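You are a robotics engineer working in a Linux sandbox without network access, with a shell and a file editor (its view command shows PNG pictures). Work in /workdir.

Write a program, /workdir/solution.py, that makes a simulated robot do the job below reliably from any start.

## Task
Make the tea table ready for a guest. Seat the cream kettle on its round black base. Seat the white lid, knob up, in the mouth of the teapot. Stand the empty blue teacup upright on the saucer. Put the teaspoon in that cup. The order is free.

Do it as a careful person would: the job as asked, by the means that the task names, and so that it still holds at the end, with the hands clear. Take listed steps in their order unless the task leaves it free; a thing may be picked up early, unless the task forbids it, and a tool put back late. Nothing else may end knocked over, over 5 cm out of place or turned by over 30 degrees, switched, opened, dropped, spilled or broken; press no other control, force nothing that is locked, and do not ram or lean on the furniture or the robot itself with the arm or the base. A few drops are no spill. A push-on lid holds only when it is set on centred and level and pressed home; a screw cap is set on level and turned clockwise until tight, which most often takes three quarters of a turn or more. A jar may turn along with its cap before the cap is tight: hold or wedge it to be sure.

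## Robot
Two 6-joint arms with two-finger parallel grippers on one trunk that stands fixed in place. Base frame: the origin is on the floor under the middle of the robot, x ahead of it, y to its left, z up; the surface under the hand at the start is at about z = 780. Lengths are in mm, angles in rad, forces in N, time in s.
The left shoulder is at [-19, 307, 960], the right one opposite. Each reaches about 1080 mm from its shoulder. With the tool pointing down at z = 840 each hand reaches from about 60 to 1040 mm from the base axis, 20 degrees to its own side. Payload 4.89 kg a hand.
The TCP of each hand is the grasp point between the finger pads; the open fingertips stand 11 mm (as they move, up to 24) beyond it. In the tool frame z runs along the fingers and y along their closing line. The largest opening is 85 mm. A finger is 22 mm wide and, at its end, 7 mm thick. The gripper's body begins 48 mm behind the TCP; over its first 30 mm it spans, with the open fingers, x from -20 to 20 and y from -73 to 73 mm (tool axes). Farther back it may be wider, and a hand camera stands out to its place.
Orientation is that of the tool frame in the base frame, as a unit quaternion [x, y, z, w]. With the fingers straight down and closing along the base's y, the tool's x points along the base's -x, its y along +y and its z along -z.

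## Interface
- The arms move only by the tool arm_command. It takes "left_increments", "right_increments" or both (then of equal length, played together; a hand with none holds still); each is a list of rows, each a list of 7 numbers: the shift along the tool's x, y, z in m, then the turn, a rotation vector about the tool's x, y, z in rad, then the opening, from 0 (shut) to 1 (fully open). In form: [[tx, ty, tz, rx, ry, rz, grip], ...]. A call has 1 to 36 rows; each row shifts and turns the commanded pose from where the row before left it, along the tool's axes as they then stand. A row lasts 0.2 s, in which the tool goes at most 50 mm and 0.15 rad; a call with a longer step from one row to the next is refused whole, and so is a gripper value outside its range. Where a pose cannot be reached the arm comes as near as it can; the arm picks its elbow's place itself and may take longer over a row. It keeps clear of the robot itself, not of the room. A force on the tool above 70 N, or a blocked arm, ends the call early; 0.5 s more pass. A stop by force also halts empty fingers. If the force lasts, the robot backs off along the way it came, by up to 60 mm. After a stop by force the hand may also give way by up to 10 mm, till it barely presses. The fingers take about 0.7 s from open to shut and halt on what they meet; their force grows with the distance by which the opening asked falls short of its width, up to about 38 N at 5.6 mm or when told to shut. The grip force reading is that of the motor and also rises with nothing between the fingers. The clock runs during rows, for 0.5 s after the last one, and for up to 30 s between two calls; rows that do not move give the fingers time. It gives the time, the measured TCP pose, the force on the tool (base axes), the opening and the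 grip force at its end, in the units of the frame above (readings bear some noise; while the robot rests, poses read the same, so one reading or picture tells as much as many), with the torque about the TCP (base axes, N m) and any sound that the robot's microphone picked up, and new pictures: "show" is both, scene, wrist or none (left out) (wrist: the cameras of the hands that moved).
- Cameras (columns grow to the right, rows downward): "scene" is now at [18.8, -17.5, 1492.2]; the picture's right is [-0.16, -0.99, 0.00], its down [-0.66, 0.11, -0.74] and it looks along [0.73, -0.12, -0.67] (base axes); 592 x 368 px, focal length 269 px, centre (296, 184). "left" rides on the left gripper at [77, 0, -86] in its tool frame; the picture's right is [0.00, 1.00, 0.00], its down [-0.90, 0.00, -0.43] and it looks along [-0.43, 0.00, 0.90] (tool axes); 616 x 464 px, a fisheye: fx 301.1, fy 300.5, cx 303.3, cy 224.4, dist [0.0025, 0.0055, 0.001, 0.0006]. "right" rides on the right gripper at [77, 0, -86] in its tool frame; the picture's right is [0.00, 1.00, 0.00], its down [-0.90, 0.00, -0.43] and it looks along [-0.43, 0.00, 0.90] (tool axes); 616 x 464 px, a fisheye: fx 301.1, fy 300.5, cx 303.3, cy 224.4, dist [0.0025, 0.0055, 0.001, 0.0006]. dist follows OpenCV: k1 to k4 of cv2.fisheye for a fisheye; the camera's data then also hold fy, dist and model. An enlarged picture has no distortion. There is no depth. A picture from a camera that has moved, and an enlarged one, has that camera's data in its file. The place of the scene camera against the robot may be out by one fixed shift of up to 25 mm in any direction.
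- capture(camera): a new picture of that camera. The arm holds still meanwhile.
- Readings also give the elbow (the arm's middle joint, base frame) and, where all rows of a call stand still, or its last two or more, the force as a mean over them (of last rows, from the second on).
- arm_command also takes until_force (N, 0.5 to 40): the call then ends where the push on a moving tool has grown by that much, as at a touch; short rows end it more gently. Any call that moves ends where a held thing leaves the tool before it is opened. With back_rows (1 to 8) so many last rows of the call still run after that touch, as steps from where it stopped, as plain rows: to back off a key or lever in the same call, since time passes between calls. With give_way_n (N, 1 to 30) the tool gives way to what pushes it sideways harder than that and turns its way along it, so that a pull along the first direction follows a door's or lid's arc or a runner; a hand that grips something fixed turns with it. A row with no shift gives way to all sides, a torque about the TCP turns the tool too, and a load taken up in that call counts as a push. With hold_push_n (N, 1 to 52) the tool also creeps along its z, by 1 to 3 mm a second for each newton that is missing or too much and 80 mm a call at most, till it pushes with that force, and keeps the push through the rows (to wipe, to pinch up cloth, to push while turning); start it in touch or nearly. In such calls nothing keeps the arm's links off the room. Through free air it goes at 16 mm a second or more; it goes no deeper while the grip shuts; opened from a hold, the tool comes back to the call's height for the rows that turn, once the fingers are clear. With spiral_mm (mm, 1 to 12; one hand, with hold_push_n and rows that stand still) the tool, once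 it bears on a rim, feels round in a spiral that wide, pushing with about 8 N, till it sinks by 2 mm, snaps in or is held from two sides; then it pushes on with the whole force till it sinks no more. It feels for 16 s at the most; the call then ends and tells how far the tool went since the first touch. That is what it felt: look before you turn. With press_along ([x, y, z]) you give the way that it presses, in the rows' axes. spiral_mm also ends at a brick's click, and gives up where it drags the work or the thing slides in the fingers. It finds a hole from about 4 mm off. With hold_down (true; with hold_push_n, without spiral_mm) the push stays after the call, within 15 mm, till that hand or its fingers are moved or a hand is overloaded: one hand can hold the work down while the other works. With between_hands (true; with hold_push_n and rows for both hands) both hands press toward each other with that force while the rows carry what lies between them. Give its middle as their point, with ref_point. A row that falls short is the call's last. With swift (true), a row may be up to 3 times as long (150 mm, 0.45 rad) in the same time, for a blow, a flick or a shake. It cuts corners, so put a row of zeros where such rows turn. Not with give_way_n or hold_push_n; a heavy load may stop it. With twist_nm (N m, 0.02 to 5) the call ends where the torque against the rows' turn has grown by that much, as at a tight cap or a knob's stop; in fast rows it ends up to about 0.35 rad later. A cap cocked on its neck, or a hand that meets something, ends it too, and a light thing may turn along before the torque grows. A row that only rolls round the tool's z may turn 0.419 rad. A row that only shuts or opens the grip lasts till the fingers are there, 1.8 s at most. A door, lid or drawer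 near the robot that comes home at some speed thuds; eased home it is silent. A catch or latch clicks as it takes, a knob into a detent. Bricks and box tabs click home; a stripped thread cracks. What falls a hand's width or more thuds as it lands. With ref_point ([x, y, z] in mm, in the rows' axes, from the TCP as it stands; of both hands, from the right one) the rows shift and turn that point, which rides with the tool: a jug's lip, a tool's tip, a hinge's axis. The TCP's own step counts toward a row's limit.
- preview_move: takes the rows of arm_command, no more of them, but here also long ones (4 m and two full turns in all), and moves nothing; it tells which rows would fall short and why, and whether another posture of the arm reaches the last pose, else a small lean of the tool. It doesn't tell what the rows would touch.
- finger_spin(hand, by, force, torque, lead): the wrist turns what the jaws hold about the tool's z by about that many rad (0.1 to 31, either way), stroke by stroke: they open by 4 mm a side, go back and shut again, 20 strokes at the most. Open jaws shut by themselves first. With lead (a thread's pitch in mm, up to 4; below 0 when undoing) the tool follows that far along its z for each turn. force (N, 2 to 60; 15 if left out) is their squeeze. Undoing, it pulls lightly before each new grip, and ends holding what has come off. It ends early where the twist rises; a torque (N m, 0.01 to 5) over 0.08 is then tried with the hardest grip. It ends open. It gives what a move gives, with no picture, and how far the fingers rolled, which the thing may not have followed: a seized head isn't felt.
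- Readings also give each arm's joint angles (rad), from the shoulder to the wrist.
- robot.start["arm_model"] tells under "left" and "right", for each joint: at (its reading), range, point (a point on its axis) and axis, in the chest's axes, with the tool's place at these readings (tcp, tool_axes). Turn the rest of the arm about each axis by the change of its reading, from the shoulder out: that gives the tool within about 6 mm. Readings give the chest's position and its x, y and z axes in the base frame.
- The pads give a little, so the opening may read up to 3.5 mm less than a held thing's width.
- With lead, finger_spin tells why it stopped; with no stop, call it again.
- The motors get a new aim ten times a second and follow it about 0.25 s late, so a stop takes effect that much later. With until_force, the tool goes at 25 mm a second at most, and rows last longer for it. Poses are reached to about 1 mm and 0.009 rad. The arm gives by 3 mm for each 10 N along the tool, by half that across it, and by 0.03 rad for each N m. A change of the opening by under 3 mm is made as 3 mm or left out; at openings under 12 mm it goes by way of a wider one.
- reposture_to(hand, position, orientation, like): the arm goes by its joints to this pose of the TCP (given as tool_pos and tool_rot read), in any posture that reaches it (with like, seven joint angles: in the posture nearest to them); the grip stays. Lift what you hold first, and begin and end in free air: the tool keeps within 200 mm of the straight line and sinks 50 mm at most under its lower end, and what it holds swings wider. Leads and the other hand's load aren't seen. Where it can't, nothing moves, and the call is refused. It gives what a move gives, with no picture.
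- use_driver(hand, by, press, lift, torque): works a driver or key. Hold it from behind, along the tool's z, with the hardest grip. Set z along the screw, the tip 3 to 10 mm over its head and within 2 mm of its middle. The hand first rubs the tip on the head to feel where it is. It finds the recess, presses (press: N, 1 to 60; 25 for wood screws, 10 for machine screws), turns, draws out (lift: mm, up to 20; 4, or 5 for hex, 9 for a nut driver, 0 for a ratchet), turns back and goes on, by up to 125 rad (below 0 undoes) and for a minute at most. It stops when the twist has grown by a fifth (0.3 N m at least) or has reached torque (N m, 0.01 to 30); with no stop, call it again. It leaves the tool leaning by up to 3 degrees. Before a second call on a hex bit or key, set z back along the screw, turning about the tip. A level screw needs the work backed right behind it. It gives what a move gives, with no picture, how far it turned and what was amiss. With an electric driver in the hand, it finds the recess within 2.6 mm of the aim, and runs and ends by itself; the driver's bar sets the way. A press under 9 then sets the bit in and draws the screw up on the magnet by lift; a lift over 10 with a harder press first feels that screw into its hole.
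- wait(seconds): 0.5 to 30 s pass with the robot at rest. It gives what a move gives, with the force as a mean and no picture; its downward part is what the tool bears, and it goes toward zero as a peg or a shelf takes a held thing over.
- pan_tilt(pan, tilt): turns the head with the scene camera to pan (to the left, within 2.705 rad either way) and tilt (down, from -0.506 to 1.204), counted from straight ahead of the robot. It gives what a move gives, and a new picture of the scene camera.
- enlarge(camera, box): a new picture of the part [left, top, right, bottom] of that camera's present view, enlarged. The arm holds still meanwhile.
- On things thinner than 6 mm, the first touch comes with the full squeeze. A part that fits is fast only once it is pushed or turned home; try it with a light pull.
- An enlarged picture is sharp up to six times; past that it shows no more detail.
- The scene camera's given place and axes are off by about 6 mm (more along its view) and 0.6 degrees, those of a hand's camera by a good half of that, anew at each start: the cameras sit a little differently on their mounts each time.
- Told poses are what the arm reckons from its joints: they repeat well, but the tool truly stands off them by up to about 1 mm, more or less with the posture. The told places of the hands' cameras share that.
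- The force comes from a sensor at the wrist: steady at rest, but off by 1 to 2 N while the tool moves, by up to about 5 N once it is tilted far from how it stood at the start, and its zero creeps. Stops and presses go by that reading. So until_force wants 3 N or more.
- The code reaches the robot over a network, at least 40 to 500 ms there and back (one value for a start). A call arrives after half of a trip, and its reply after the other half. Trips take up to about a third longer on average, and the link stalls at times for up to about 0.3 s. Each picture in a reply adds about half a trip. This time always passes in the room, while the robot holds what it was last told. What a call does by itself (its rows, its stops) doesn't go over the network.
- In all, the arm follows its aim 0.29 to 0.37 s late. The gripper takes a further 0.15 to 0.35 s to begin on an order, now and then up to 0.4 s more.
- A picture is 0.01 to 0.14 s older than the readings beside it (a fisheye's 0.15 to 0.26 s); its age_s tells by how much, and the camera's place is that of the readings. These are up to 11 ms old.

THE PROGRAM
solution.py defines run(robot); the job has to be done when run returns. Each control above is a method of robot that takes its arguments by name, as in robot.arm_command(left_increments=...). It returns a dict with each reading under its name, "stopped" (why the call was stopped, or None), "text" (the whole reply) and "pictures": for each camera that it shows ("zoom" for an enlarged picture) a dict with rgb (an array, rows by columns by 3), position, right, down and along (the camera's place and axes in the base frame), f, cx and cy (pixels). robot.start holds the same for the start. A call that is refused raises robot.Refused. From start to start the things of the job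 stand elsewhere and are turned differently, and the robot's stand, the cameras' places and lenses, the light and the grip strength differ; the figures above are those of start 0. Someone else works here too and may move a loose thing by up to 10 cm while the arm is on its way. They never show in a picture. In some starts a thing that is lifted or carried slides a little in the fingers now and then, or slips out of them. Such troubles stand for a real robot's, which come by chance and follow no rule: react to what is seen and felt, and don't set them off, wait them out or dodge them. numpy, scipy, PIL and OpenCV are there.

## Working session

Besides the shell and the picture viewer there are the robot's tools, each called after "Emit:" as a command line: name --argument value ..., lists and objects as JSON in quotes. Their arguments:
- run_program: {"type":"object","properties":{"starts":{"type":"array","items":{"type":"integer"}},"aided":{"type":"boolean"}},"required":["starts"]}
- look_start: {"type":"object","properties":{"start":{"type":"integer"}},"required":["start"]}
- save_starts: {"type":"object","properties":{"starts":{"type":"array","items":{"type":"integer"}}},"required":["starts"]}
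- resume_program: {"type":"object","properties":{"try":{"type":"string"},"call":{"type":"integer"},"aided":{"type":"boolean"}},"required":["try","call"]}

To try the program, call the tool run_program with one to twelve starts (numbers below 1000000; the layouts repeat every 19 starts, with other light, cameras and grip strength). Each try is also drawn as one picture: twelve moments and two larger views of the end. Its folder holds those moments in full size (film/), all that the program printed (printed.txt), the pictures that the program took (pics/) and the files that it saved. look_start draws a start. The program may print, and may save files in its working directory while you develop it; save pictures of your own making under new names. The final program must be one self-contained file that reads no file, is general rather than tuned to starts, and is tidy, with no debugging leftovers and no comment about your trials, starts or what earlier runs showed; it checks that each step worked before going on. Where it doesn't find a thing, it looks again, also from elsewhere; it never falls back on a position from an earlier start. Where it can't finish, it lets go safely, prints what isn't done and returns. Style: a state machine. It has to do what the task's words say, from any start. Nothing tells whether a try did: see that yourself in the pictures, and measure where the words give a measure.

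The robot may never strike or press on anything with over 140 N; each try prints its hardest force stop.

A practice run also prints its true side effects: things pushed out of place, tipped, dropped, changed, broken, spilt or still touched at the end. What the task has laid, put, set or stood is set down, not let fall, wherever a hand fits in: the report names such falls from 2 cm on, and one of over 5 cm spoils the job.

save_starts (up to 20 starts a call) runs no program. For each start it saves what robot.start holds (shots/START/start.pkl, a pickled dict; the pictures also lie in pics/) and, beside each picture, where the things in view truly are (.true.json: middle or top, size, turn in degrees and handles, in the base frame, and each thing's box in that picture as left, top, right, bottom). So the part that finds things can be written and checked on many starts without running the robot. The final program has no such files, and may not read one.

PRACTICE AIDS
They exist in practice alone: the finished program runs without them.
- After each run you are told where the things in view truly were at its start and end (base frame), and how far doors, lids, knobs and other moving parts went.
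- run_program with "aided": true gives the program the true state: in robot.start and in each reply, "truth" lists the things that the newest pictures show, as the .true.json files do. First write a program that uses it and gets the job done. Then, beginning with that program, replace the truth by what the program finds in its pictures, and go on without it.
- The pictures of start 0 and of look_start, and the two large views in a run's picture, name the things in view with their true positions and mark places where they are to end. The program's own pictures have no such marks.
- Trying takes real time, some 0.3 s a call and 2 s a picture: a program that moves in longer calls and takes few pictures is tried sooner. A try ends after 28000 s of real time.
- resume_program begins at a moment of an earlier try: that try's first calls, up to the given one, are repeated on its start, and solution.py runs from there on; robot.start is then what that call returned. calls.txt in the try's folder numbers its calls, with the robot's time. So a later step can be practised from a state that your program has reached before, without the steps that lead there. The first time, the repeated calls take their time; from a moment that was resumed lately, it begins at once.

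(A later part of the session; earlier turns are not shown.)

View /tmp/v1.png

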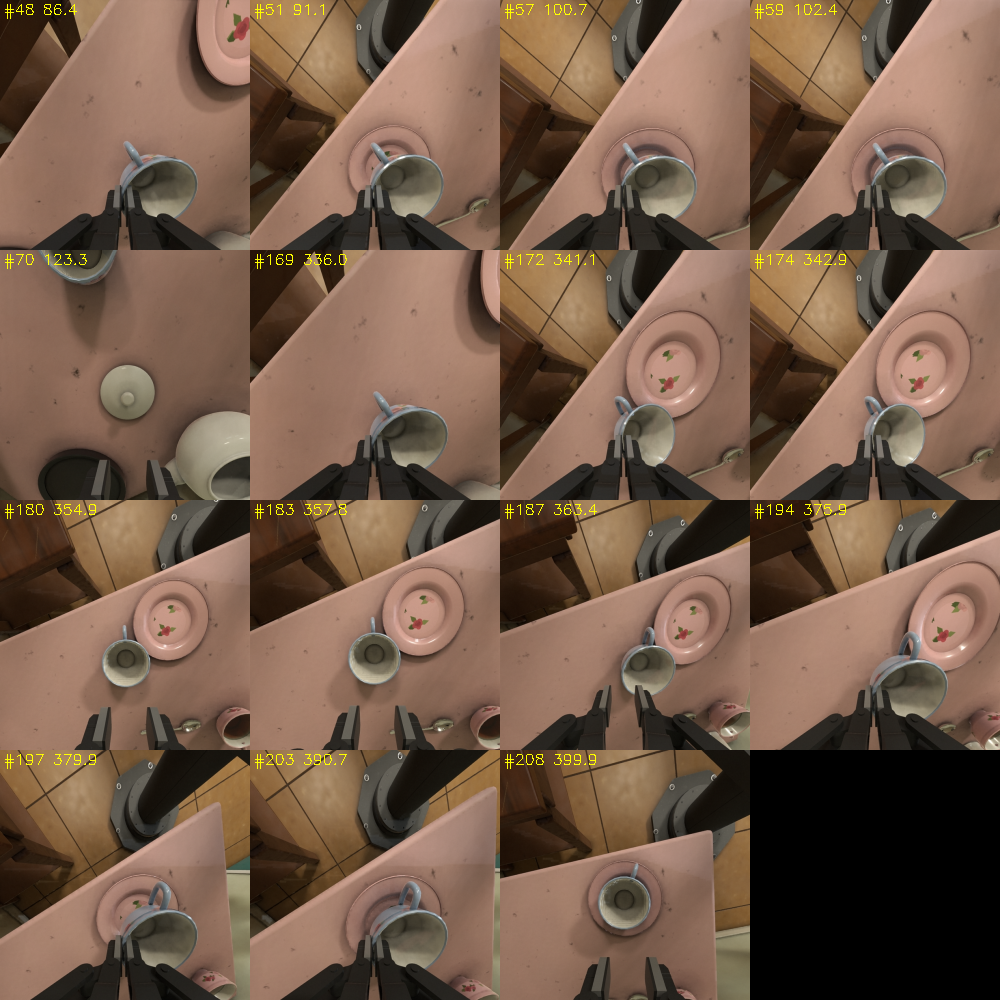

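```bash
cd /workdir && ls && ls parts dev && wc -l parts/*.py && cat parts/10_head.py parts/60_jobs.py
```

```text
dev
parts
pics
runs
shots
solution.py
start0
tools_truth.py
dev:
__pycache__
build.sh
calib.py
core.py
ds.py
ed.py
fitshape.py
ktest.py
layouts.py
lib.py
logged.py
meas.py
mont.py
pics.py
room.py
seg.sh
shapes0.py
sim.py
spoontest.py
spy.py
stats.py
summ.py
t_close.py
t_find.py
t_survey.py
t_table.py
tables.pkl
topview.py
viewdata.py
wraptest.py

parts:
10_head.py
20_picture.py
30_calib.py
40_shapes.py
45_find.py
50_arm.py
60_jobs.py
70_machine.py
  150 parts/10_head.py
  155 parts/20_picture.py
   60 parts/30_calib.py
  146 parts/40_shapes.py
  160 parts/45_find.py
  329 parts/50_arm.py
  267 parts/60_jobs.py
  404 parts/70_machine.py
 1671 total
"""Make the tea table ready: cup on saucer, spoon in cup, lid in teapot, kettle on base.

One arm does the work, the one nearer to the table. Its camera is calibrated on the specks of
the table top; things are found by their known shapes and colours. A state machine then takes
each job through look, grasp, carry, set down and check. Lengths are in mm, angles in rad.
"""
from dataclasses import dataclass
from enum import Enum
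from itertools import product

import cv2
import numpy as np
from scipy.ndimage import gaussian_filter1d, maximum_filter1d
from scipy.optimize import least_squares
from scipy.spatial.transform import Rotation, Slerp

UP = np.array([0.0, 0.0, 1.0])

TABLE_Z = 840.0
TABLE_SIZE = np.array([890.0, 530.0])

FULL_OPENING = 85.0
CAMERA_AT = np.array([77.0, 0.0, -86.0])
CAMERA_ALONG = np.array([-0.4323, 0.0, 0.9018])


class Trouble(Exception):
    """A step did not work out as it should."""


# ---------------------------------------------------------------- geometry

def unit(v):
    v = np.asarray(v, float)
    return v / (np.linalg.norm(v, axis=-1, keepdims=True) + 1e-12)


def length(v):
    return np.linalg.norm(v, axis=-1)


def dot(a, b):
    return (a * b).sum(-1)


def wrap(angle):
    return (angle + np.pi) % (2 * np.pi) - np.pi


def heading(angle):
    return np.stack([np.cos(angle), np.sin(angle), np.zeros_like(angle, float)], -1)


def bearing(v):
    return np.arctan2(v[..., 1], v[..., 0])


def turn(rotation_vector):
    return Rotation.from_rotvec(rotation_vector).as_matrix()


def turn_vector(matrix):
    return Rotation.from_matrix(matrix).as_rotvec()


def pose(position, rotation=np.eye(3)):
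    matrix = np.eye(4)
    matrix[:3, :3], matrix[:3, 3] = rotation, position
    return matrix


def standing(x, y, height=0.0, yaw=0.0):
    """The pose of an upright thing whose foot is at that height over the table."""
    return pose([x, y, TABLE_Z + height], turn(yaw * UP))


def spun(yaw):
    return pose(np.zeros(3), turn(yaw * UP))


def shifted(start, shift):
    return pose(start[:3, 3] + shift, start[:3, :3])


def drawn_back(tool, distance):
    return shifted(tool, -distance * tool[:3, 2])


def apply(matrix, points):
    return np.asarray(points, float) @ matrix[:3, :3].T + matrix[:3, 3]


def placed(poses, points):
    """The points, or spheres (x, y, z, radius), as they lie at each of the poses."""
    moved = np.tile(np.asarray(points, float), (len(poses), 1, 1))
    moved[..., :3] = points[:, :3] @ poses[:, :3, :3].transpose(0, 2, 1) + poses[:, None, :3, 3]
    return moved


def yaw_of(matrix):
    return bearing(matrix[:3, 0])


def tilt_of(matrix):
    return np.arccos(np.clip(matrix[2, 2], -1, 1))


def gap(a, b):
    """The level distance between two poses."""
    return length(a[:2, 3] - b[:2, 3])


def tool_axes(azimuth, lean=0.0, roll=0.0):
    """Fingers leaning from straight down toward the azimuth; without roll the camera trails."""
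    z = heading(azimuth) * np.sin(lean) - UP * np.cos(lean)
    y = heading(azimuth + np.pi / 2)
    return np.column_stack([np.cross(y, z), y, z]) @ turn(roll * UP)


def line(*corners, spacing=12.0):
    """Poses along straight lines from corner to corner."""
    path = [corners[0][None]]
    for a, b in zip(corners, corners[1:]):
        swing = turn_vector(a[:3, :3].T @ b[:3, :3])
        count = 1 + int(max(length(b[:3, 3] - a[:3, 3]), 250 * length(swing)) / spacing)
        share = np.linspace(0, 1, count + 1)[1:, None]
        leg = np.tile(np.eye(4), (count, 1, 1))
        leg[:, :3, :3] = a[:3, :3] @ turn(share * swing)
        leg[:, :3, 3] = a[:3, 3] + share * (b[:3, 3] - a[:3, 3])
        path.append(leg)
    return np.concatenate(path)


def ring(radius, height, count, phase=0.0):
    return heading(phase + np.arange(count) * 2 * np.pi / count) * radius + height * UP


def trace(corners, spacing):
    """Evenly spaced points along a line through the corners."""
    corners = np.asarray(corners, float)
    way = np.r_[0, np.cumsum(length(np.diff(corners, axis=0)))]
    at = np.linspace(0, way[-1], 1 + int(np.ceil(way[-1] / spacing)))
    return np.stack([np.interp(at, way, column) for column in corners.T], -1)


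def fingertip(opening):
    """How far the fingertips stand beyond the TCP at this opening."""
    return np.sqrt(57.0 ** 2 - (opening / 2 - 6) ** 2) - 33


# ---------------------------------------------------------------- the jobs

def aimed(tips, axes, opening):
    """The tool's pose that brings the middle between its fingertips to a point."""
    return pose(tips - fingertip(opening) * axes[:, 2], axes)


ROUND = np.arange(0, 2 * np.pi, np.pi / 12)


@dataclass
class Grip:
    """A way to hold a thing: the tool's pose in the thing's frame as it comes, and once it is shut."""
    cost: float
    coming: np.ndarray
    shut: np.ndarray


class Job:
    """Put a thing on or in its target. Sizes below are the usual ones."""
    thing = target = words = None
    flipped = False      # the wrist's posture
    opening = 30.0       # of the fingers as they come and leave
    widths = (0.0, 0.0)  # what the opening may read with the thing in the fingers
    swing = 0.6          # how far it may turn in the fingers
    slip = 11.0          # how far it may stay behind when it is lifted
    approach = 60.0      # from how far back the fingers come
    lift = 25.0          # how high it is lifted off
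    rise = 30.0          # from how high it is lowered
    depth = 0.0          # how high its foot then lies over the target's
    guard = None         # N that stop the arm while it is carried
    touch = 3.5          # N that tell that it stands
    overrun = 8.0        # how far under its seat that touch is felt for
    play = (12.0, 6.0, 0.1)  # how far off centre, too high and tilted it may end

    def __init__(self):
        self.tries = 0
        self.touching = [self.thing.name, self.target.name] + [SAUCER.name] * (self.target is CUP)

    def grips(self):
        raise NotImplementedError

    def seats(self):
        """The poses in which the thing may end, in the target's frame."""
        return [pose(self.depth * UP, turn(yaw * UP)) for yaw in ROUND]

    def misfit(self, place, target):
        """How far the thing is from being seated; up to 1 is good."""
        errors = gap(place, target), abs(place[2, 3] - target[2, 3] - self.depth), tilt_of(place)
        return (np.array(errors) / self.play).max()


class CupJob(Job):
    """The cup is pinched by its wall, away from the handle."""
    thing, target, words = CUP, SAUCER, "the blue cup on the saucer"
    opening, widths, depth = 26.0, (2.0, 11.0), 5.0

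    def grips(self):
        for side, way, lean in product(ROUND[4:-3], (1, -1), (0, 0.3)):
            wall = aimed(np.array([38.0, 0, 38]), turn([0, 0.15, 0]) @ tool_axes(way * np.pi / 2, lean), 3)
            yield Grip(2 * lean, spun(side) @ wall, spun(side) @ wall)


class LidJob(Job):
    """The lid is pinched by its knob."""
    thing, target, words = LID, TEAPOT, "the lid in the teapot"
    opening, widths, depth, rise, play = 44.0, (12.0, 23.0), 109.5, 24.0, (5.0, 3.0, 0.07)

    def grips(self):
        for azimuth, lean in product(ROUND, (0, 0.2, 0.35, 0.5, 0.65)):
            axes = tool_axes(azimuth, lean)
            tool = aimed(35 * UP + (9 - 5 * lean) * axes[:, 2], axes, 19)
            yield Grip(lean, tool, tool)


class SpoonJob(Job):
    """The spoon is pinched by the sides of its handle, and leaned on the cup's rim, bowl down."""
    thing, target, words = SPOON, CUP, "the spoon in the cup"
    widths, slip, rise, overrun = (5.0, 11.0), 25.0, 65.0, 1.5

    def grips(self):
        for along, aside, lean, skew in product(
                (68, 60, 80, 92), (0, 5, -5), (-0.2, 0, 0.2, 0.4, -0.4), (0, 0.1, -0.1, 0.2, -0.2)):
            coming, shut = (aimed(np.array([along, y, 1.5 + 11 * abs(np.sin(lean))]), tool_axes(yaw, lean), 7)
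                            for y, yaw in ((aside, skew), (0.0, 0.0)))
            yield Grip(abs(along - 68) / 12 + abs(aside) / 8 + 3 * abs(lean + 0.1) + 5 * abs(skew), coming, shut)

    def seats(self):
        return [spun(yaw) @ pose([7.0, 0, 17], turn([0, -0.68, 0])) for yaw in ROUND[3:-2]]

    def misfit(self, place, target):
        bowl = apply(np.linalg.inv(target) @ place, [0, 0, 5])
        return max(length(bowl[:2]) / 28, abs(bowl[2] - 20) / 18)


class KettleJob(Job):
    """The kettle is too heavy for a pinch: the fingers wrap its handle under the top bar, the palm against it."""
    thing, target, words = KETTLE, BASE, "the kettle on its base"
    flipped, opening, widths, swing, approach, lift = True, 51.0, (14.0, 32.0), 0.075, 95.0, 42.0
    guard, depth, rise, touch, play = 6.0, 16.0, 26.0, 12.0, (8.0, 2.6, 0.024)

    def grips(self):
        for cost, lean, reach in ((0.0, 1.69, 88.0), (2.0, 1.62, 87.0)):
            tool = pose([reach, 0, 155], tool_axes(np.pi, lean, np.pi))
            yield Grip(cost, tool, tool)


class KettleLeading(Job):
    """To turn the kettle on the table, the top bar of its handle is pinched from above."""
    thing, target, opening = KETTLE, BASE, KettleJob.opening

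    def grips(self):
        for lean, azimuth, side in product((0, 0.2, 0.35, 0.5, 0.65, 0.85, 1.05), ROUND[::2], (1, -1)):
            z = tool_axes(azimuth, lean)[:, 2]
            y = side * unit(np.cross([1, 0, 0], z))
            tool = aimed([94, 0, 180] + 12 * z, np.column_stack([np.cross(y, z), y, z]), 22)
            yield Grip(lean + 3 * (lean > 0.7), tool, tool)


@dataclass
class Plan:
    grip: Grip
    seat: np.ndarray


class Planner:
    """Chooses grips, seats and ways that the arm can reach and that keep clear of the room."""

    def __init__(self, arm):
        self.arm = arm
        self.dice = np.random.default_rng(0)

    def whim(self, job, count):
        """Random costs, so that a job that has failed is not tried the same way again and again."""
        return self.dice.uniform(0, 0.25 * max(job.tries - 2, 0), count)

    def unease(self, tools, job):
        """A cost for each pose of the open hand: infinite out of reach or in touch with something."""
        postures, easy = self.arm.kinematics.inverse(tools, job.flipped)
        free = self.arm.clearance(postures, job.opening, np.zeros((0, 4)), [job.thing.name], floor=False)
        cost = 0.1 * np.abs(postures[:, 5]) + 2 * ramp(free, 35, 0)
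        cost += 0.5 * ramp(postures[:, 2], 0.6, 0.2) + 0.5 * ramp(np.abs(np.sin(postures[:, 4])), 0.55, 0.3)
        return np.where(easy & (free > 4), cost, np.inf)

    def stroke_unease(self, tools, job, height):
        """The cost of coming to these poses and of leaving them, along the fingers and upward."""
        back, up = tools.copy(), tools.copy()
        back[:, :3, 3] -= job.approach * tools[:, :3, 2]
        up[:, 2, 3] += height
        return np.max([self.unease(poses, job) for poses in (tools, (tools + back) / 2, back, up)], 0)

    def seat_unease(self, job, ends, yaw):
        """The cost of each of these places for the thing, the more the farther it is turned from that yaw."""
        free = self.arm.room.clearance(placed(ends, job.thing.balls), job.touching, floor=False)
        return np.where(free > 4, 2 * ramp(free, 35, 0), np.inf) + 0.15 * np.abs(wrap(bearing(ends[:, :3, 0]) - yaw))

    def carry(self, job, start, end, held):
        """Corners of a way between two poses that keeps the load clear and, while it can, low."""
        load = placed(held[None], job.thing.balls)[0]

        def leeway(tools):
            return self.arm.leeway(tools, 25.0, job.flipped, load, without=[job.thing.name])

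        need = np.clip(min(leeway(start[None]), leeway(end[None])) - 2, -2, 10)
        for extra, low_share in product((0, 40, 90, 150), (0.7, 0.4, 0)):
            across, top = (end - start)[:3, 3] * [1, 1, 0], max(start[2, 3], end[2, 3]) + extra
            corner = shifted(start, low_share * across)
            way = [start, corner, shifted(corner, (top - start[2, 3]) * UP), shifted(end, (top - end[2, 3]) * UP), end]
            if leeway(line(*way, spacing=20)) > need:
                return np.array(way)
        return None

    def plan(self, job, place, target):
        """The easiest way to do the job from where things are, or None."""
        grips, seats = list(job.grips()), job.seats()
        costs = self.stroke_unease(place @ np.array([grip.coming for grip in grips]), job, job.lift)
        costs += [grip.cost for grip in grips] + self.whim(job, len(grips))
        ends = target @ np.array(seats)
        seat_costs = self.seat_unease(job, ends, yaw_of(place))
        choices = []
        for index in np.argsort(costs)[:40]:
            if np.isfinite(costs[index]):
                totals = costs[index] + seat_costs + self.stroke_unease(ends @ grips[index].shut, job, job.rise)
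                choices += [(total, index, seat) for seat, total in enumerate(totals) if np.isfinite(total)]
        for _, index, seat in sorted(choices)[:25]:
            grip = grips[index]
            start, end = shifted(place @ grip.coming, job.lift * UP), shifted(ends[seat] @ grip.shut, job.rise * UP)
            if self.carry(job, start, end, np.linalg.inv(grip.shut)) is not None:
                return Plan(grip, seats[seat])
        return None

    def way_to_seat(self, job, held, target, planned):
        """A seat for the held thing, if possible the planned one, and the way over it; or None."""
        seats = job.seats()
        ends = target @ np.array(seats)
        tools = ends @ np.linalg.inv(held)
        costs = self.seat_unease(job, ends, yaw_of(target @ planned)) + self.stroke_unease(tools, job, job.rise)
        options = [planned] + [seats[index] for index in np.argsort(costs)[:np.isfinite(costs).sum()]]
        for seat in options:
            way = self.carry(job, self.arm.tool, shifted(target @ seat @ np.linalg.inv(held), job.rise * UP), held)
            if way is not None:
                return seat, way
        return None

    def way_back(self, job, held, origin):
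        """A way that brings the held thing over a free part of the table near its origin, or None."""
        room = self.arm.room
        points = np.r_[origin[None, :3, 3], room.table.grid(35.0, -100).reshape(-1, 3)]
        places = np.array([standing(x, y, yaw=yaw_of(origin)) for x, y, _ in points])
        tools = places @ np.linalg.inv(held)
        free = room.clearance(placed(places, job.thing.balls[::3]), floor=False)
        from_target = room.distance(points + 10 * UP, set(room.things) - {job.target.name}) - job.thing.size
        costs = self.stroke_unease(tools, job, job.rise) + length(points - points[0]) / 200
        costs += np.where(free > 8, ramp(free, 40, 0) + 3 * ramp(from_target, 100, 0), np.inf)
        for index in np.argsort(costs)[:min(12, np.isfinite(costs).sum())]:
            way = self.carry(job, self.arm.tool, shifted(tools[index], job.lift * UP), held)
            if way is not None:
                return way
        return None

    def kettle_way(self, job, place, wanted=(85, 22)):
        """A short way over the table to a place where the kettle is easy to take.

        Led by its handle, the kettle follows like a trailer whose axle lies behind its middle.
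        wanted: how far its middle is to stay from the table's edge, and its skin from other things.
        """
        room, grip = self.arm.room, next(job.grips()).coming
        axle = pose([-40, 0, 0])
        moves = [axle @ spun(yaw) @ np.linalg.inv(axle) for yaw in (0.2, -0.2)] + [pose([x, 0, 0]) for x in (25, -15)]

        def margins(places):
            free = room.clearance(placed(places, KETTLE.balls[::3]), [KETTLE.name], floor=False)
            return np.c_[room.table.inset(places[:, :3, 3]), free]

        ways, seen, best = place[None, None], set(), (np.inf, None)
        least = np.minimum(margins(place[None])[0] - 4, wanted)
        while len(ways) and 0.05 * ways.shape[1] < min(best[0], 2.5):
            inset, free = margins(ways[:, -1]).T
            costs = self.stroke_unease(ways[:, -1] @ grip, job, job.lift) + 0.05 * ways.shape[1]
            costs += 2 * ramp(inset, 100, 60) + ramp(free, 35, 10)
            best = min(best, (costs.min(), ways[costs.argmin()]), key=lambda entry: entry[0])
            longer = []
            for way, move in product(ways[(inset > least[0]) & (free > least[1])], moves):
                end = way[-1] @ move
                cell = tuple(np.round([*end[:2, 3] / 18, yaw_of(end) / 0.19]))
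                if cell not in seen:
                    seen.add(cell)
                    longer.append(np.concatenate([way, end[None]]))
            ways = np.array(longer)
        return best[1]

    def plan_turn(self, job, place):
        """The tool's poses that lead the kettle as far along its way as one grip can, or None."""
        way, leading = self.kettle_way(job, place), KettleLeading()
        if way is None:
            way = self.kettle_way(job, place, (64, 10))
        best = ((1, 0.0), None)
        for grip in leading.grips() if way is not None else ():
            tools = way @ grip.shut
            costs = np.maximum.accumulate(self.stroke_unease(tools, leading, 0.0))
            count = np.isfinite(costs).sum()
            rank = (count, -costs[count - 1] - grip.cost - self.whim(job, 1)[0])
            if rank > best[0] and self.arm.leeway(line(drawn_back(tools[0], 60), tools[0]), leading.opening) > 1:
                best = (rank, tools[:count])
        return best[1]
```

```bash
cd /workdir && cat parts/70_machine.py
```

```text
# ---------------------------------------------------------------- the state machine

State = Enum("State", "PREPARE SURVEY CHOOSE LOOK TURN APPROACH GRASP CARRY ALIGN SET_DOWN RELEASE CHECK "
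                      "RECOVER PARK PUT_DOWN INSPECT FINISH DONE")

# Views of the table: x and y of the point looked at (table frame), distance, lean, roll.
SURVEY_VIEWS = [(-260, 0, 460, 0, 0), (-100, 0, 370, 0, 1.5), (-60, 0, 400, 0, -1.5), (-60, 0, 440, 0.7, 0),
                (40, 120, 480, 0, 0), (260, 130, 480, 0, 0), (260, -120, 480, 0, 0)]
# Where one view is not enough: how far the next ones go aside and lean.
OTHER_SIDES = [(0.0, 0.0), (0.5, 0.35), (-0.5, 0.35)]
MOST_TRIES = 10
MOST_SURVEYS = 5
MOST_STEPS = 300


class TeaTable:
    def __init__(self, robot):
        self.robot = robot
        self.jobs = [CupJob(), SpoonJob(), LidJob(), KettleJob()]
        self.done = set()
        self.places = {}      # the pose of each thing that is known and not held
        self.lost = set()     # the things that were not found again
        self.surveys = 0
        self.room = self.arm = self.planner = None
        self.job = self.plan = None
        self.way_out = 0.0    # how far the fingers have to draw back to be clear
        self.tare = 0.0       # the downward force read with the hand empty
        self.held = None      # the pose of the held thing in the tool's frame
        self.origin = None    # where it was taken from

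    def run(self):
        state = State.PREPARE
        for step in range(MOST_STEPS, 0, -1):
            state = State.FINISH if step == 1 else state
            try:
                state = getattr(self, state.name.lower())()
            except (Trouble, self.robot.Refused) as trouble:
                print(f"{state.name.lower()}: {trouble}")
                state = {State.PREPARE: State.FINISH, State.FINISH: State.DONE}.get(state, State.RECOVER)
            if state is State.DONE:
                break
        for job in self.jobs:
            if job not in self.done:
                print(f"Not done: {job.words}.")

    # ------------------------------------------------------------ knowing where things are

    def note(self, shape, place):
        self.places[shape] = place
        self.lost.discard(shape)
        self.room.things[shape.name] = shape.cylinders(place)

    def others(self, shape):
        """The things that may hide this one."""
        found = [(other, place) for other, place in self.places.items() if other is not shape]
        return found + ([] if self.held is None else [(self.job.thing, self.arm.tool @ self.held)])

    def refit(self, shape, place, pictures):
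        """Lay the thing's contour on the pictures; one that rests on another may be raised, or else tilted."""
        others = self.others(shape)
        if shape is BASE and any(other is KETTLE and gap(there, place) < 30 for other, there in others):
            return place, 1.0  # Too little of it shows; the kettle's height tells that it is there.
        free = self.room.clearance(placed(place[None], shape.balls), [shape.name, "clutter"], floor=False)[0]
        rests = free < 0 and any(job.thing is shape for job in self.jobs)
        upright = standing(*place[:2, 3], rests * (place[2, 3] - TABLE_Z), yaw_of(place))
        fit, share = fit_edges(shape, upright, pictures, [6, 6, 6 * rests, 0, 0, 0.04 * bool(shape.marks)], others)
        if rests and (share < shape.match + 0.1 or tilt_of(place) > 0.3):
            fit, share = fit_loose(shape, place, pictures, others)
        if shape is LID and likeness(shape.patches[:1], fit[None], pictures)[0] < 0.6:
            return place, 0.0  # The teapot's open mouth has the lid's outline, but is dark.
        return fit, share

    def confirm(self, shape, pictures):
        """Is the thing still where it was last seen? If so its place is refined."""
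        place, share = self.refit(shape, self.places[shape], pictures)
        if share >= shape.match:
            self.note(shape, place)
        return share >= shape.match

    def spot(self, shape, pictures, near=None):
        """Is the thing seen, at its last place or elsewhere? If so its place is noted."""
        beside = [name for job in self.jobs if shape.name in job.touching for name in job.touching]
        place, sure = find(shape, pictures, self.room, near, beside=beside if shape in self.places else ())
        guesses = ([self.places[shape]] if shape in self.places else []) + [place] * int(sure >= shape.sure)
        place, share = max((self.refit(shape, guess, pictures) for guess in guesses),
                           key=lambda fit: fit[1], default=(None, 0.0))
        if share >= shape.match:
            self.note(shape, place)
        return share >= shape.match

    def view(self, shape, aside, lean):
        centre = apply(self.places[shape], shape.middle)
        return self.arm.look_at(centre, shape.size + 100, 220 + 1.5 * shape.size, lean + 0.002 * shape.size, aside,
                                without=self.job.touching)

    def locate(self, shape):
        """Look at the thing from close by, if need be from other sides, and see to its neighbours too."""
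        for aside, lean in OTHER_SIDES:
            picture = self.view(shape, aside, lean)
            if self.spot(shape, [picture], self.places[shape]):
                break
        else:
            self.lost.add(shape)
            raise Trouble(f"the {shape.name} is not near its last place")
        for other, place in self.others(shape):
            in_view = visible_contour(other, place, picture, self.others(other))[2] > 0.6
            if in_view and other not in (self.job.thing, self.job.target) and not self.confirm(other, [picture]):
                self.spot(other, [picture], place)

    def require_target_seated(self):
        """A target that was itself put in place has to be there still."""
        for job in [job for job in self.done if job.thing is self.job.target]:
            if job.misfit(self.places[job.thing], self.places[job.target]) > 2:
                self.done.remove(job)
                raise Trouble(f"the {job.thing.name} has left the {job.target.name}")

    def is_seated(self):
        """Look whether the job's thing sits as it should, from further sides before saying no."""
        job, pictures = self.job, []
        for aside, lean in OTHER_SIDES:
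            pictures.append(self.view(job.thing, aside, lean))
            seen = [self.confirm(shape, pictures) for shape in (job.thing, job.target)]
            if all(seen) and job.misfit(self.places[job.thing], self.places[job.target]) <= 1:
                return True
        return False

    # ------------------------------------------------------------ the hand and what it holds

    def hold(self, held):
        self.held = held
        self.arm.load = np.zeros((0, 4)) if held is None else placed(held[None], self.job.thing.balls)[0]

    def has_grip(self):
        return self.job.widths[0] < self.arm.width < self.job.widths[1]

    def is_burdened(self):
        return self.arm.burden - self.tare > 5

    def hover(self, tool, distance, flipped=False):
        """Wait short of the tool's pose (in the thing's frame); tells whether the thing is still there."""
        arm, thing = self.arm, self.job.thing
        arm.set_opening(self.job.opening)
        arm.go(drawn_back(self.places[thing] @ tool, distance), flipped)
        arm.rest()
        before = self.places[thing]
        return self.spot(thing, [arm.snap()], before) and gap(self.places[thing], before) < 8

    def take(self, tool):
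        """Feel the way to the tool's pose and shut the fingers there."""
        arm = self.arm
        self.way_out, self.tare = length(tool[:3, 3] - arm.tool[:3, 3]), arm.burden
        left = arm.feel(tool, 4, 6)
        if left > 4:
            raise Trouble("the fingers met something on their way")
        if not left:
            arm.settle(tool)
        arm.set_opening(0.0)
        if not self.has_grip():
            raise Trouble(f"the fingers missed the {self.job.thing.name}")

    def see_held(self):
        """Take a picture and measure how the thing lies in the fingers."""
        thing = self.job.thing
        self.arm.rest()
        if not self.has_grip():
            raise Trouble(f"the {thing.name} has left the fingers")
        picture = self.arm.snap()
        place, share = fit_loose(thing, picture.tool @ self.held, [picture])
        if share < thing.match:
            raise Trouble(f"the {thing.name} is not seen in the fingers")
        self.hold(np.linalg.inv(picture.tool) @ place)
        if tilt_of(self.plan.grip.shut @ self.held) > self.job.swing:
            raise Trouble(f"the {thing.name} hangs askew")
        return picture

    def seated_tool(self):
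        return self.places[self.job.target] @ self.plan.seat @ np.linalg.inv(self.held)

    def lower(self, tool):
        """Bring the held thing down to about the tool's pose, till it stands."""
        arm, job, above = self.arm, self.job, shifted(tool, 10 * UP)
        if arm.tool[2, 3] > above[2, 3]:
            if arm.feel(above, 3, job.touch + 2):
                return
            arm.settle(above)
        arm.feel(shifted(tool, -job.overrun * UP), 1.2, job.touch)

    def let_go(self):
        """Open the fingers and draw them back, once nothing hangs on them; note where the thing should be."""
        arm, job = self.arm, self.job
        if self.held is not None:
            place, target = arm.tool @ self.held, self.places[job.target]
            if gap(place, target) > 30:
                place = standing(*place[:2, 3], yaw=yaw_of(place))
            elif not self.has_grip():
                place = target @ self.plan.seat
            self.note(job.thing, place)
            self.hold(None)
        arm.set_opening(max(job.opening, arm.opening))
        for _ in range(10):
            if self.is_burdened():
                arm.set_opening(FULL_OPENING)
                arm.feel(shifted(arm.tool, -6 * UP), 2, 20)
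        self.way_out = arm.feel(drawn_back(arm.tool, self.way_out), 5, 8)
        if self.way_out:
            arm.set_opening(min(arm.opening + 17, FULL_OPENING))
            raise Trouble("the fingers caught on something as they left")

    # ------------------------------------------------------------ states

    def prepare(self):
        """Find the table, choose the nearer arm, and take the other out of the way."""
        start = self.robot.start
        pictures = [Picture(start["pictures"]["scene"])] + [
            Picture(start["pictures"][side], Arm(self.robot, side, None).tool) for side in ("left", "right")]
        table = find_table(pictures)
        for pan in (0.0, -0.8, 0.8):
            if table is None:
                pictures.append(Picture(self.robot.pan_tilt(pan=pan, tilt=0.7)["pictures"]["scene"]))
                table = find_table(pictures)
        if table is None:
            raise Trouble("the table is not seen")
        self.room = Room(table)
        self.room.things["unseen"] = [(*table.pose[:2, 3], 540, TABLE_Z, TABLE_Z + 235)]
        sides = ("left", "right") if table.pose[1, 3] > 0 else ("right", "left")
        self.arm, idle = (Arm(self.robot, side, self.room) for side in sides)
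        self.planner = Planner(self.arm)
        idle.go(pose(idle.kinematics.shoulder + [340, 170 * idle.kinematics.sign, 240], tool_axes(0.0)))
        return State.SURVEY

    def survey(self):
        """Look over the whole table, each time from other sides; the first time calibrates the camera."""
        arm, table = self.arm, self.room.table
        aside, more = OTHER_SIDES[self.surveys % len(OTHER_SIDES)]
        self.surveys += 1
        pictures = [arm.look_at(apply(table.pose, [x, y, 0]), 300, distance, max(lean, more), aside, roll, ["unseen"])
                    for x, y, distance, lean, roll in SURVEY_VIEWS]
        if "unseen" in self.room.things:
            error = calibrate(pictures, table)
            if error is None:
                raise Trouble("the pictures of the table do not agree")
            arm.camera_error = error
            for picture in pictures:
                picture.correct(error)
            self.room = arm.room = Room(find_table(pictures) or table)
        for shape in SHAPES:
            self.spot(shape, pictures)
        self.room.things["clutter"] = find_clutter(pictures, self.room)
        return State.CHOOSE

    def choose(self):
        """Take the next job; one that keeps failing lets the others go first, and the spoon waits for its cup."""
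        left = [job for job in self.jobs if job not in self.done and job.tries < MOST_TRIES]
        left = [job for job in left if not any(other.thing is job.target for other in left)]
        if not left:
            return State.INSPECT
        job = self.job = min(left, key=lambda job: job.tries // 3)
        if {job.thing, job.target} <= self.places.keys() - self.lost:
            return State.LOOK
        job.tries += 2
        return State.SURVEY if self.surveys < MOST_SURVEYS else State.CHOOSE

    def look(self):
        """See where the job's two things are now, and plan the grip and the seat."""
        job = self.job
        job.tries += 1
        self.locate(job.thing)
        self.locate(job.target)
        if job.misfit(self.places[job.thing], self.places[job.target]) <= 1:
            return State.CHECK
        self.require_target_seated()
        self.plan = self.planner.plan(job, self.places[job.thing], self.places[job.target])
        if self.plan is not None:
            return State.APPROACH
        if job.thing is KETTLE:
            return State.TURN
        raise Trouble(f"no grip on the {job.thing.name} is within reach")

    def turn(self):
        """Lead the kettle round by the top of its handle, so that the hand can get at the handle's side."""
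        arm, place = self.arm, self.places[KETTLE]
        tools = self.planner.plan_turn(self.job, place)
        if tools is None:
            raise Trouble("the kettle can't be turned")
        tools = np.linalg.inv(place) @ tools
        if self.hover(tools[0], 60):
            self.take(self.places[KETTLE] @ tools[0])
            arm.feel(self.places[KETTLE] @ tools, 5, 25)
            place = arm.tool @ np.linalg.inv(tools[0])
            self.note(KETTLE, standing(*place[:2, 3], yaw=yaw_of(place)))
            self.let_go()
        return State.CHOOSE

    def approach(self):
        job = self.job
        return State.GRASP if self.hover(self.plan.grip.coming, job.approach, job.flipped) else State.CHOOSE

    def grasp(self):
        job, grip = self.job, self.plan.grip
        self.take(self.places[job.thing] @ grip.coming)
        self.origin = self.places.pop(job.thing)
        del self.room.things[job.thing.name]
        self.hold(np.linalg.inv(grip.shut))
        self.arm.move(shifted(self.arm.tool, job.lift * UP), 6)
        self.see_held()
        if (grip.shut @ self.held)[2, 3] < -job.slip:
            print(f"The {job.thing.name} has slid in the fingers.")
            return State.PUT_DOWN
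        return State.CARRY

    def carry(self):
        job = self.job
        found = self.planner.way_to_seat(job, self.held, self.places[job.target], self.plan.seat)
        if found is None:
            raise Trouble(f"no clear way to the {job.target.name}")
        self.plan.seat, way = found
        self.arm.move(way[1:], 30, job.guard)
        return State.ALIGN

    def align(self):
        """Over the target: measure the held thing again, and the target too if it shows from here."""
        target, picture = self.job.target, self.see_held()
        in_view = visible_contour(target, self.places[target], picture, self.others(target))[2] > 0.15
        if in_view and not (self.confirm(target, [picture]) or self.spot(target, [picture], self.places[target])):
            raise Trouble(f"the {target.name} is no longer there")
        self.require_target_seated()
        above = shifted(self.seated_tool(), self.job.rise * UP)
        if length(above[:3, 3] - self.arm.tool[:3, 3]) > 12:
            self.job.tries += 1
            return State.CARRY if self.job.tries < MOST_TRIES else State.RECOVER
        self.arm.move(above, 5)
        return State.SET_DOWN

    def set_down(self):
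        """Lower the thing till it touches; it is let go only if it has come down to its seat."""
        job = self.job
        self.lower(self.seated_tool())
        self.see_held()
        if job.misfit(self.arm.tool @ self.held, self.places[job.target]) > 1.3:
            raise Trouble(f"the {job.thing.name} did not come down to its seat")
        return State.RELEASE

    def release(self):
        self.let_go()
        return State.CHECK

    def check(self):
        if not self.is_seated():
            raise Trouble(f"the {self.job.thing.name} does not sit as it should")
        self.done.add(self.job)
        return State.CHOOSE

    def recover(self):
        """After any trouble: be rid of what is held, get the hand clear, and start the job anew."""
        if self.held is None:
            return State.PUT_DOWN if self.way_out else State.CHOOSE
        self.job.tries += 1
        try:
            self.see_held()
        except Trouble:
            return State.PUT_DOWN
        return State.PARK if self.job.tries <= MOST_TRIES else State.PUT_DOWN

    def park(self):
        """Take the held thing back to a free part of the table."""
        arm, job = self.arm, self.job
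        missing = job.rise - (arm.tool[2, 3] - self.seated_tool()[2, 3])
        if missing > 2 and gap(arm.tool, self.seated_tool()) < 30:
            arm.move(shifted(arm.tool, missing * UP), 6)
        way = self.planner.way_back(job, self.held, self.origin)
        if way is None:
            return State.PUT_DOWN
        arm.move(way[1:], 30, job.guard)
        self.lower(shifted(way[-1], -job.lift * UP))
        self.let_go()
        return State.CHOOSE

    def put_down(self):
        """Lower what may be held right where it is, and let go."""
        if self.held is not None and (self.has_grip() or self.is_burdened()):
            tool = self.arm.tool
            self.lower(shifted(tool, (TABLE_Z + self.plan.grip.shut[2, 3] - tool[2, 3]) * UP))
        self.let_go()
        return State.CHOOSE

    def inspect(self):
        """Look at all that was done once more; what no longer holds is taken up again."""
        for self.job in [job for job in self.jobs if job in self.done]:
            self.done.remove(self.job)
            self.job.tries += 1
            self.check()
        return State.FINISH

    def finish(self):
        """Leave the hand empty and well above the table."""
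        if self.way_out:
            self.put_down()
        if self.arm is not None:
            self.arm.go(self.arm.rest_pose(self.arm.flipped), self.arm.flipped)
        return State.DONE


def run(robot):
    TeaTable(robot).run()
```

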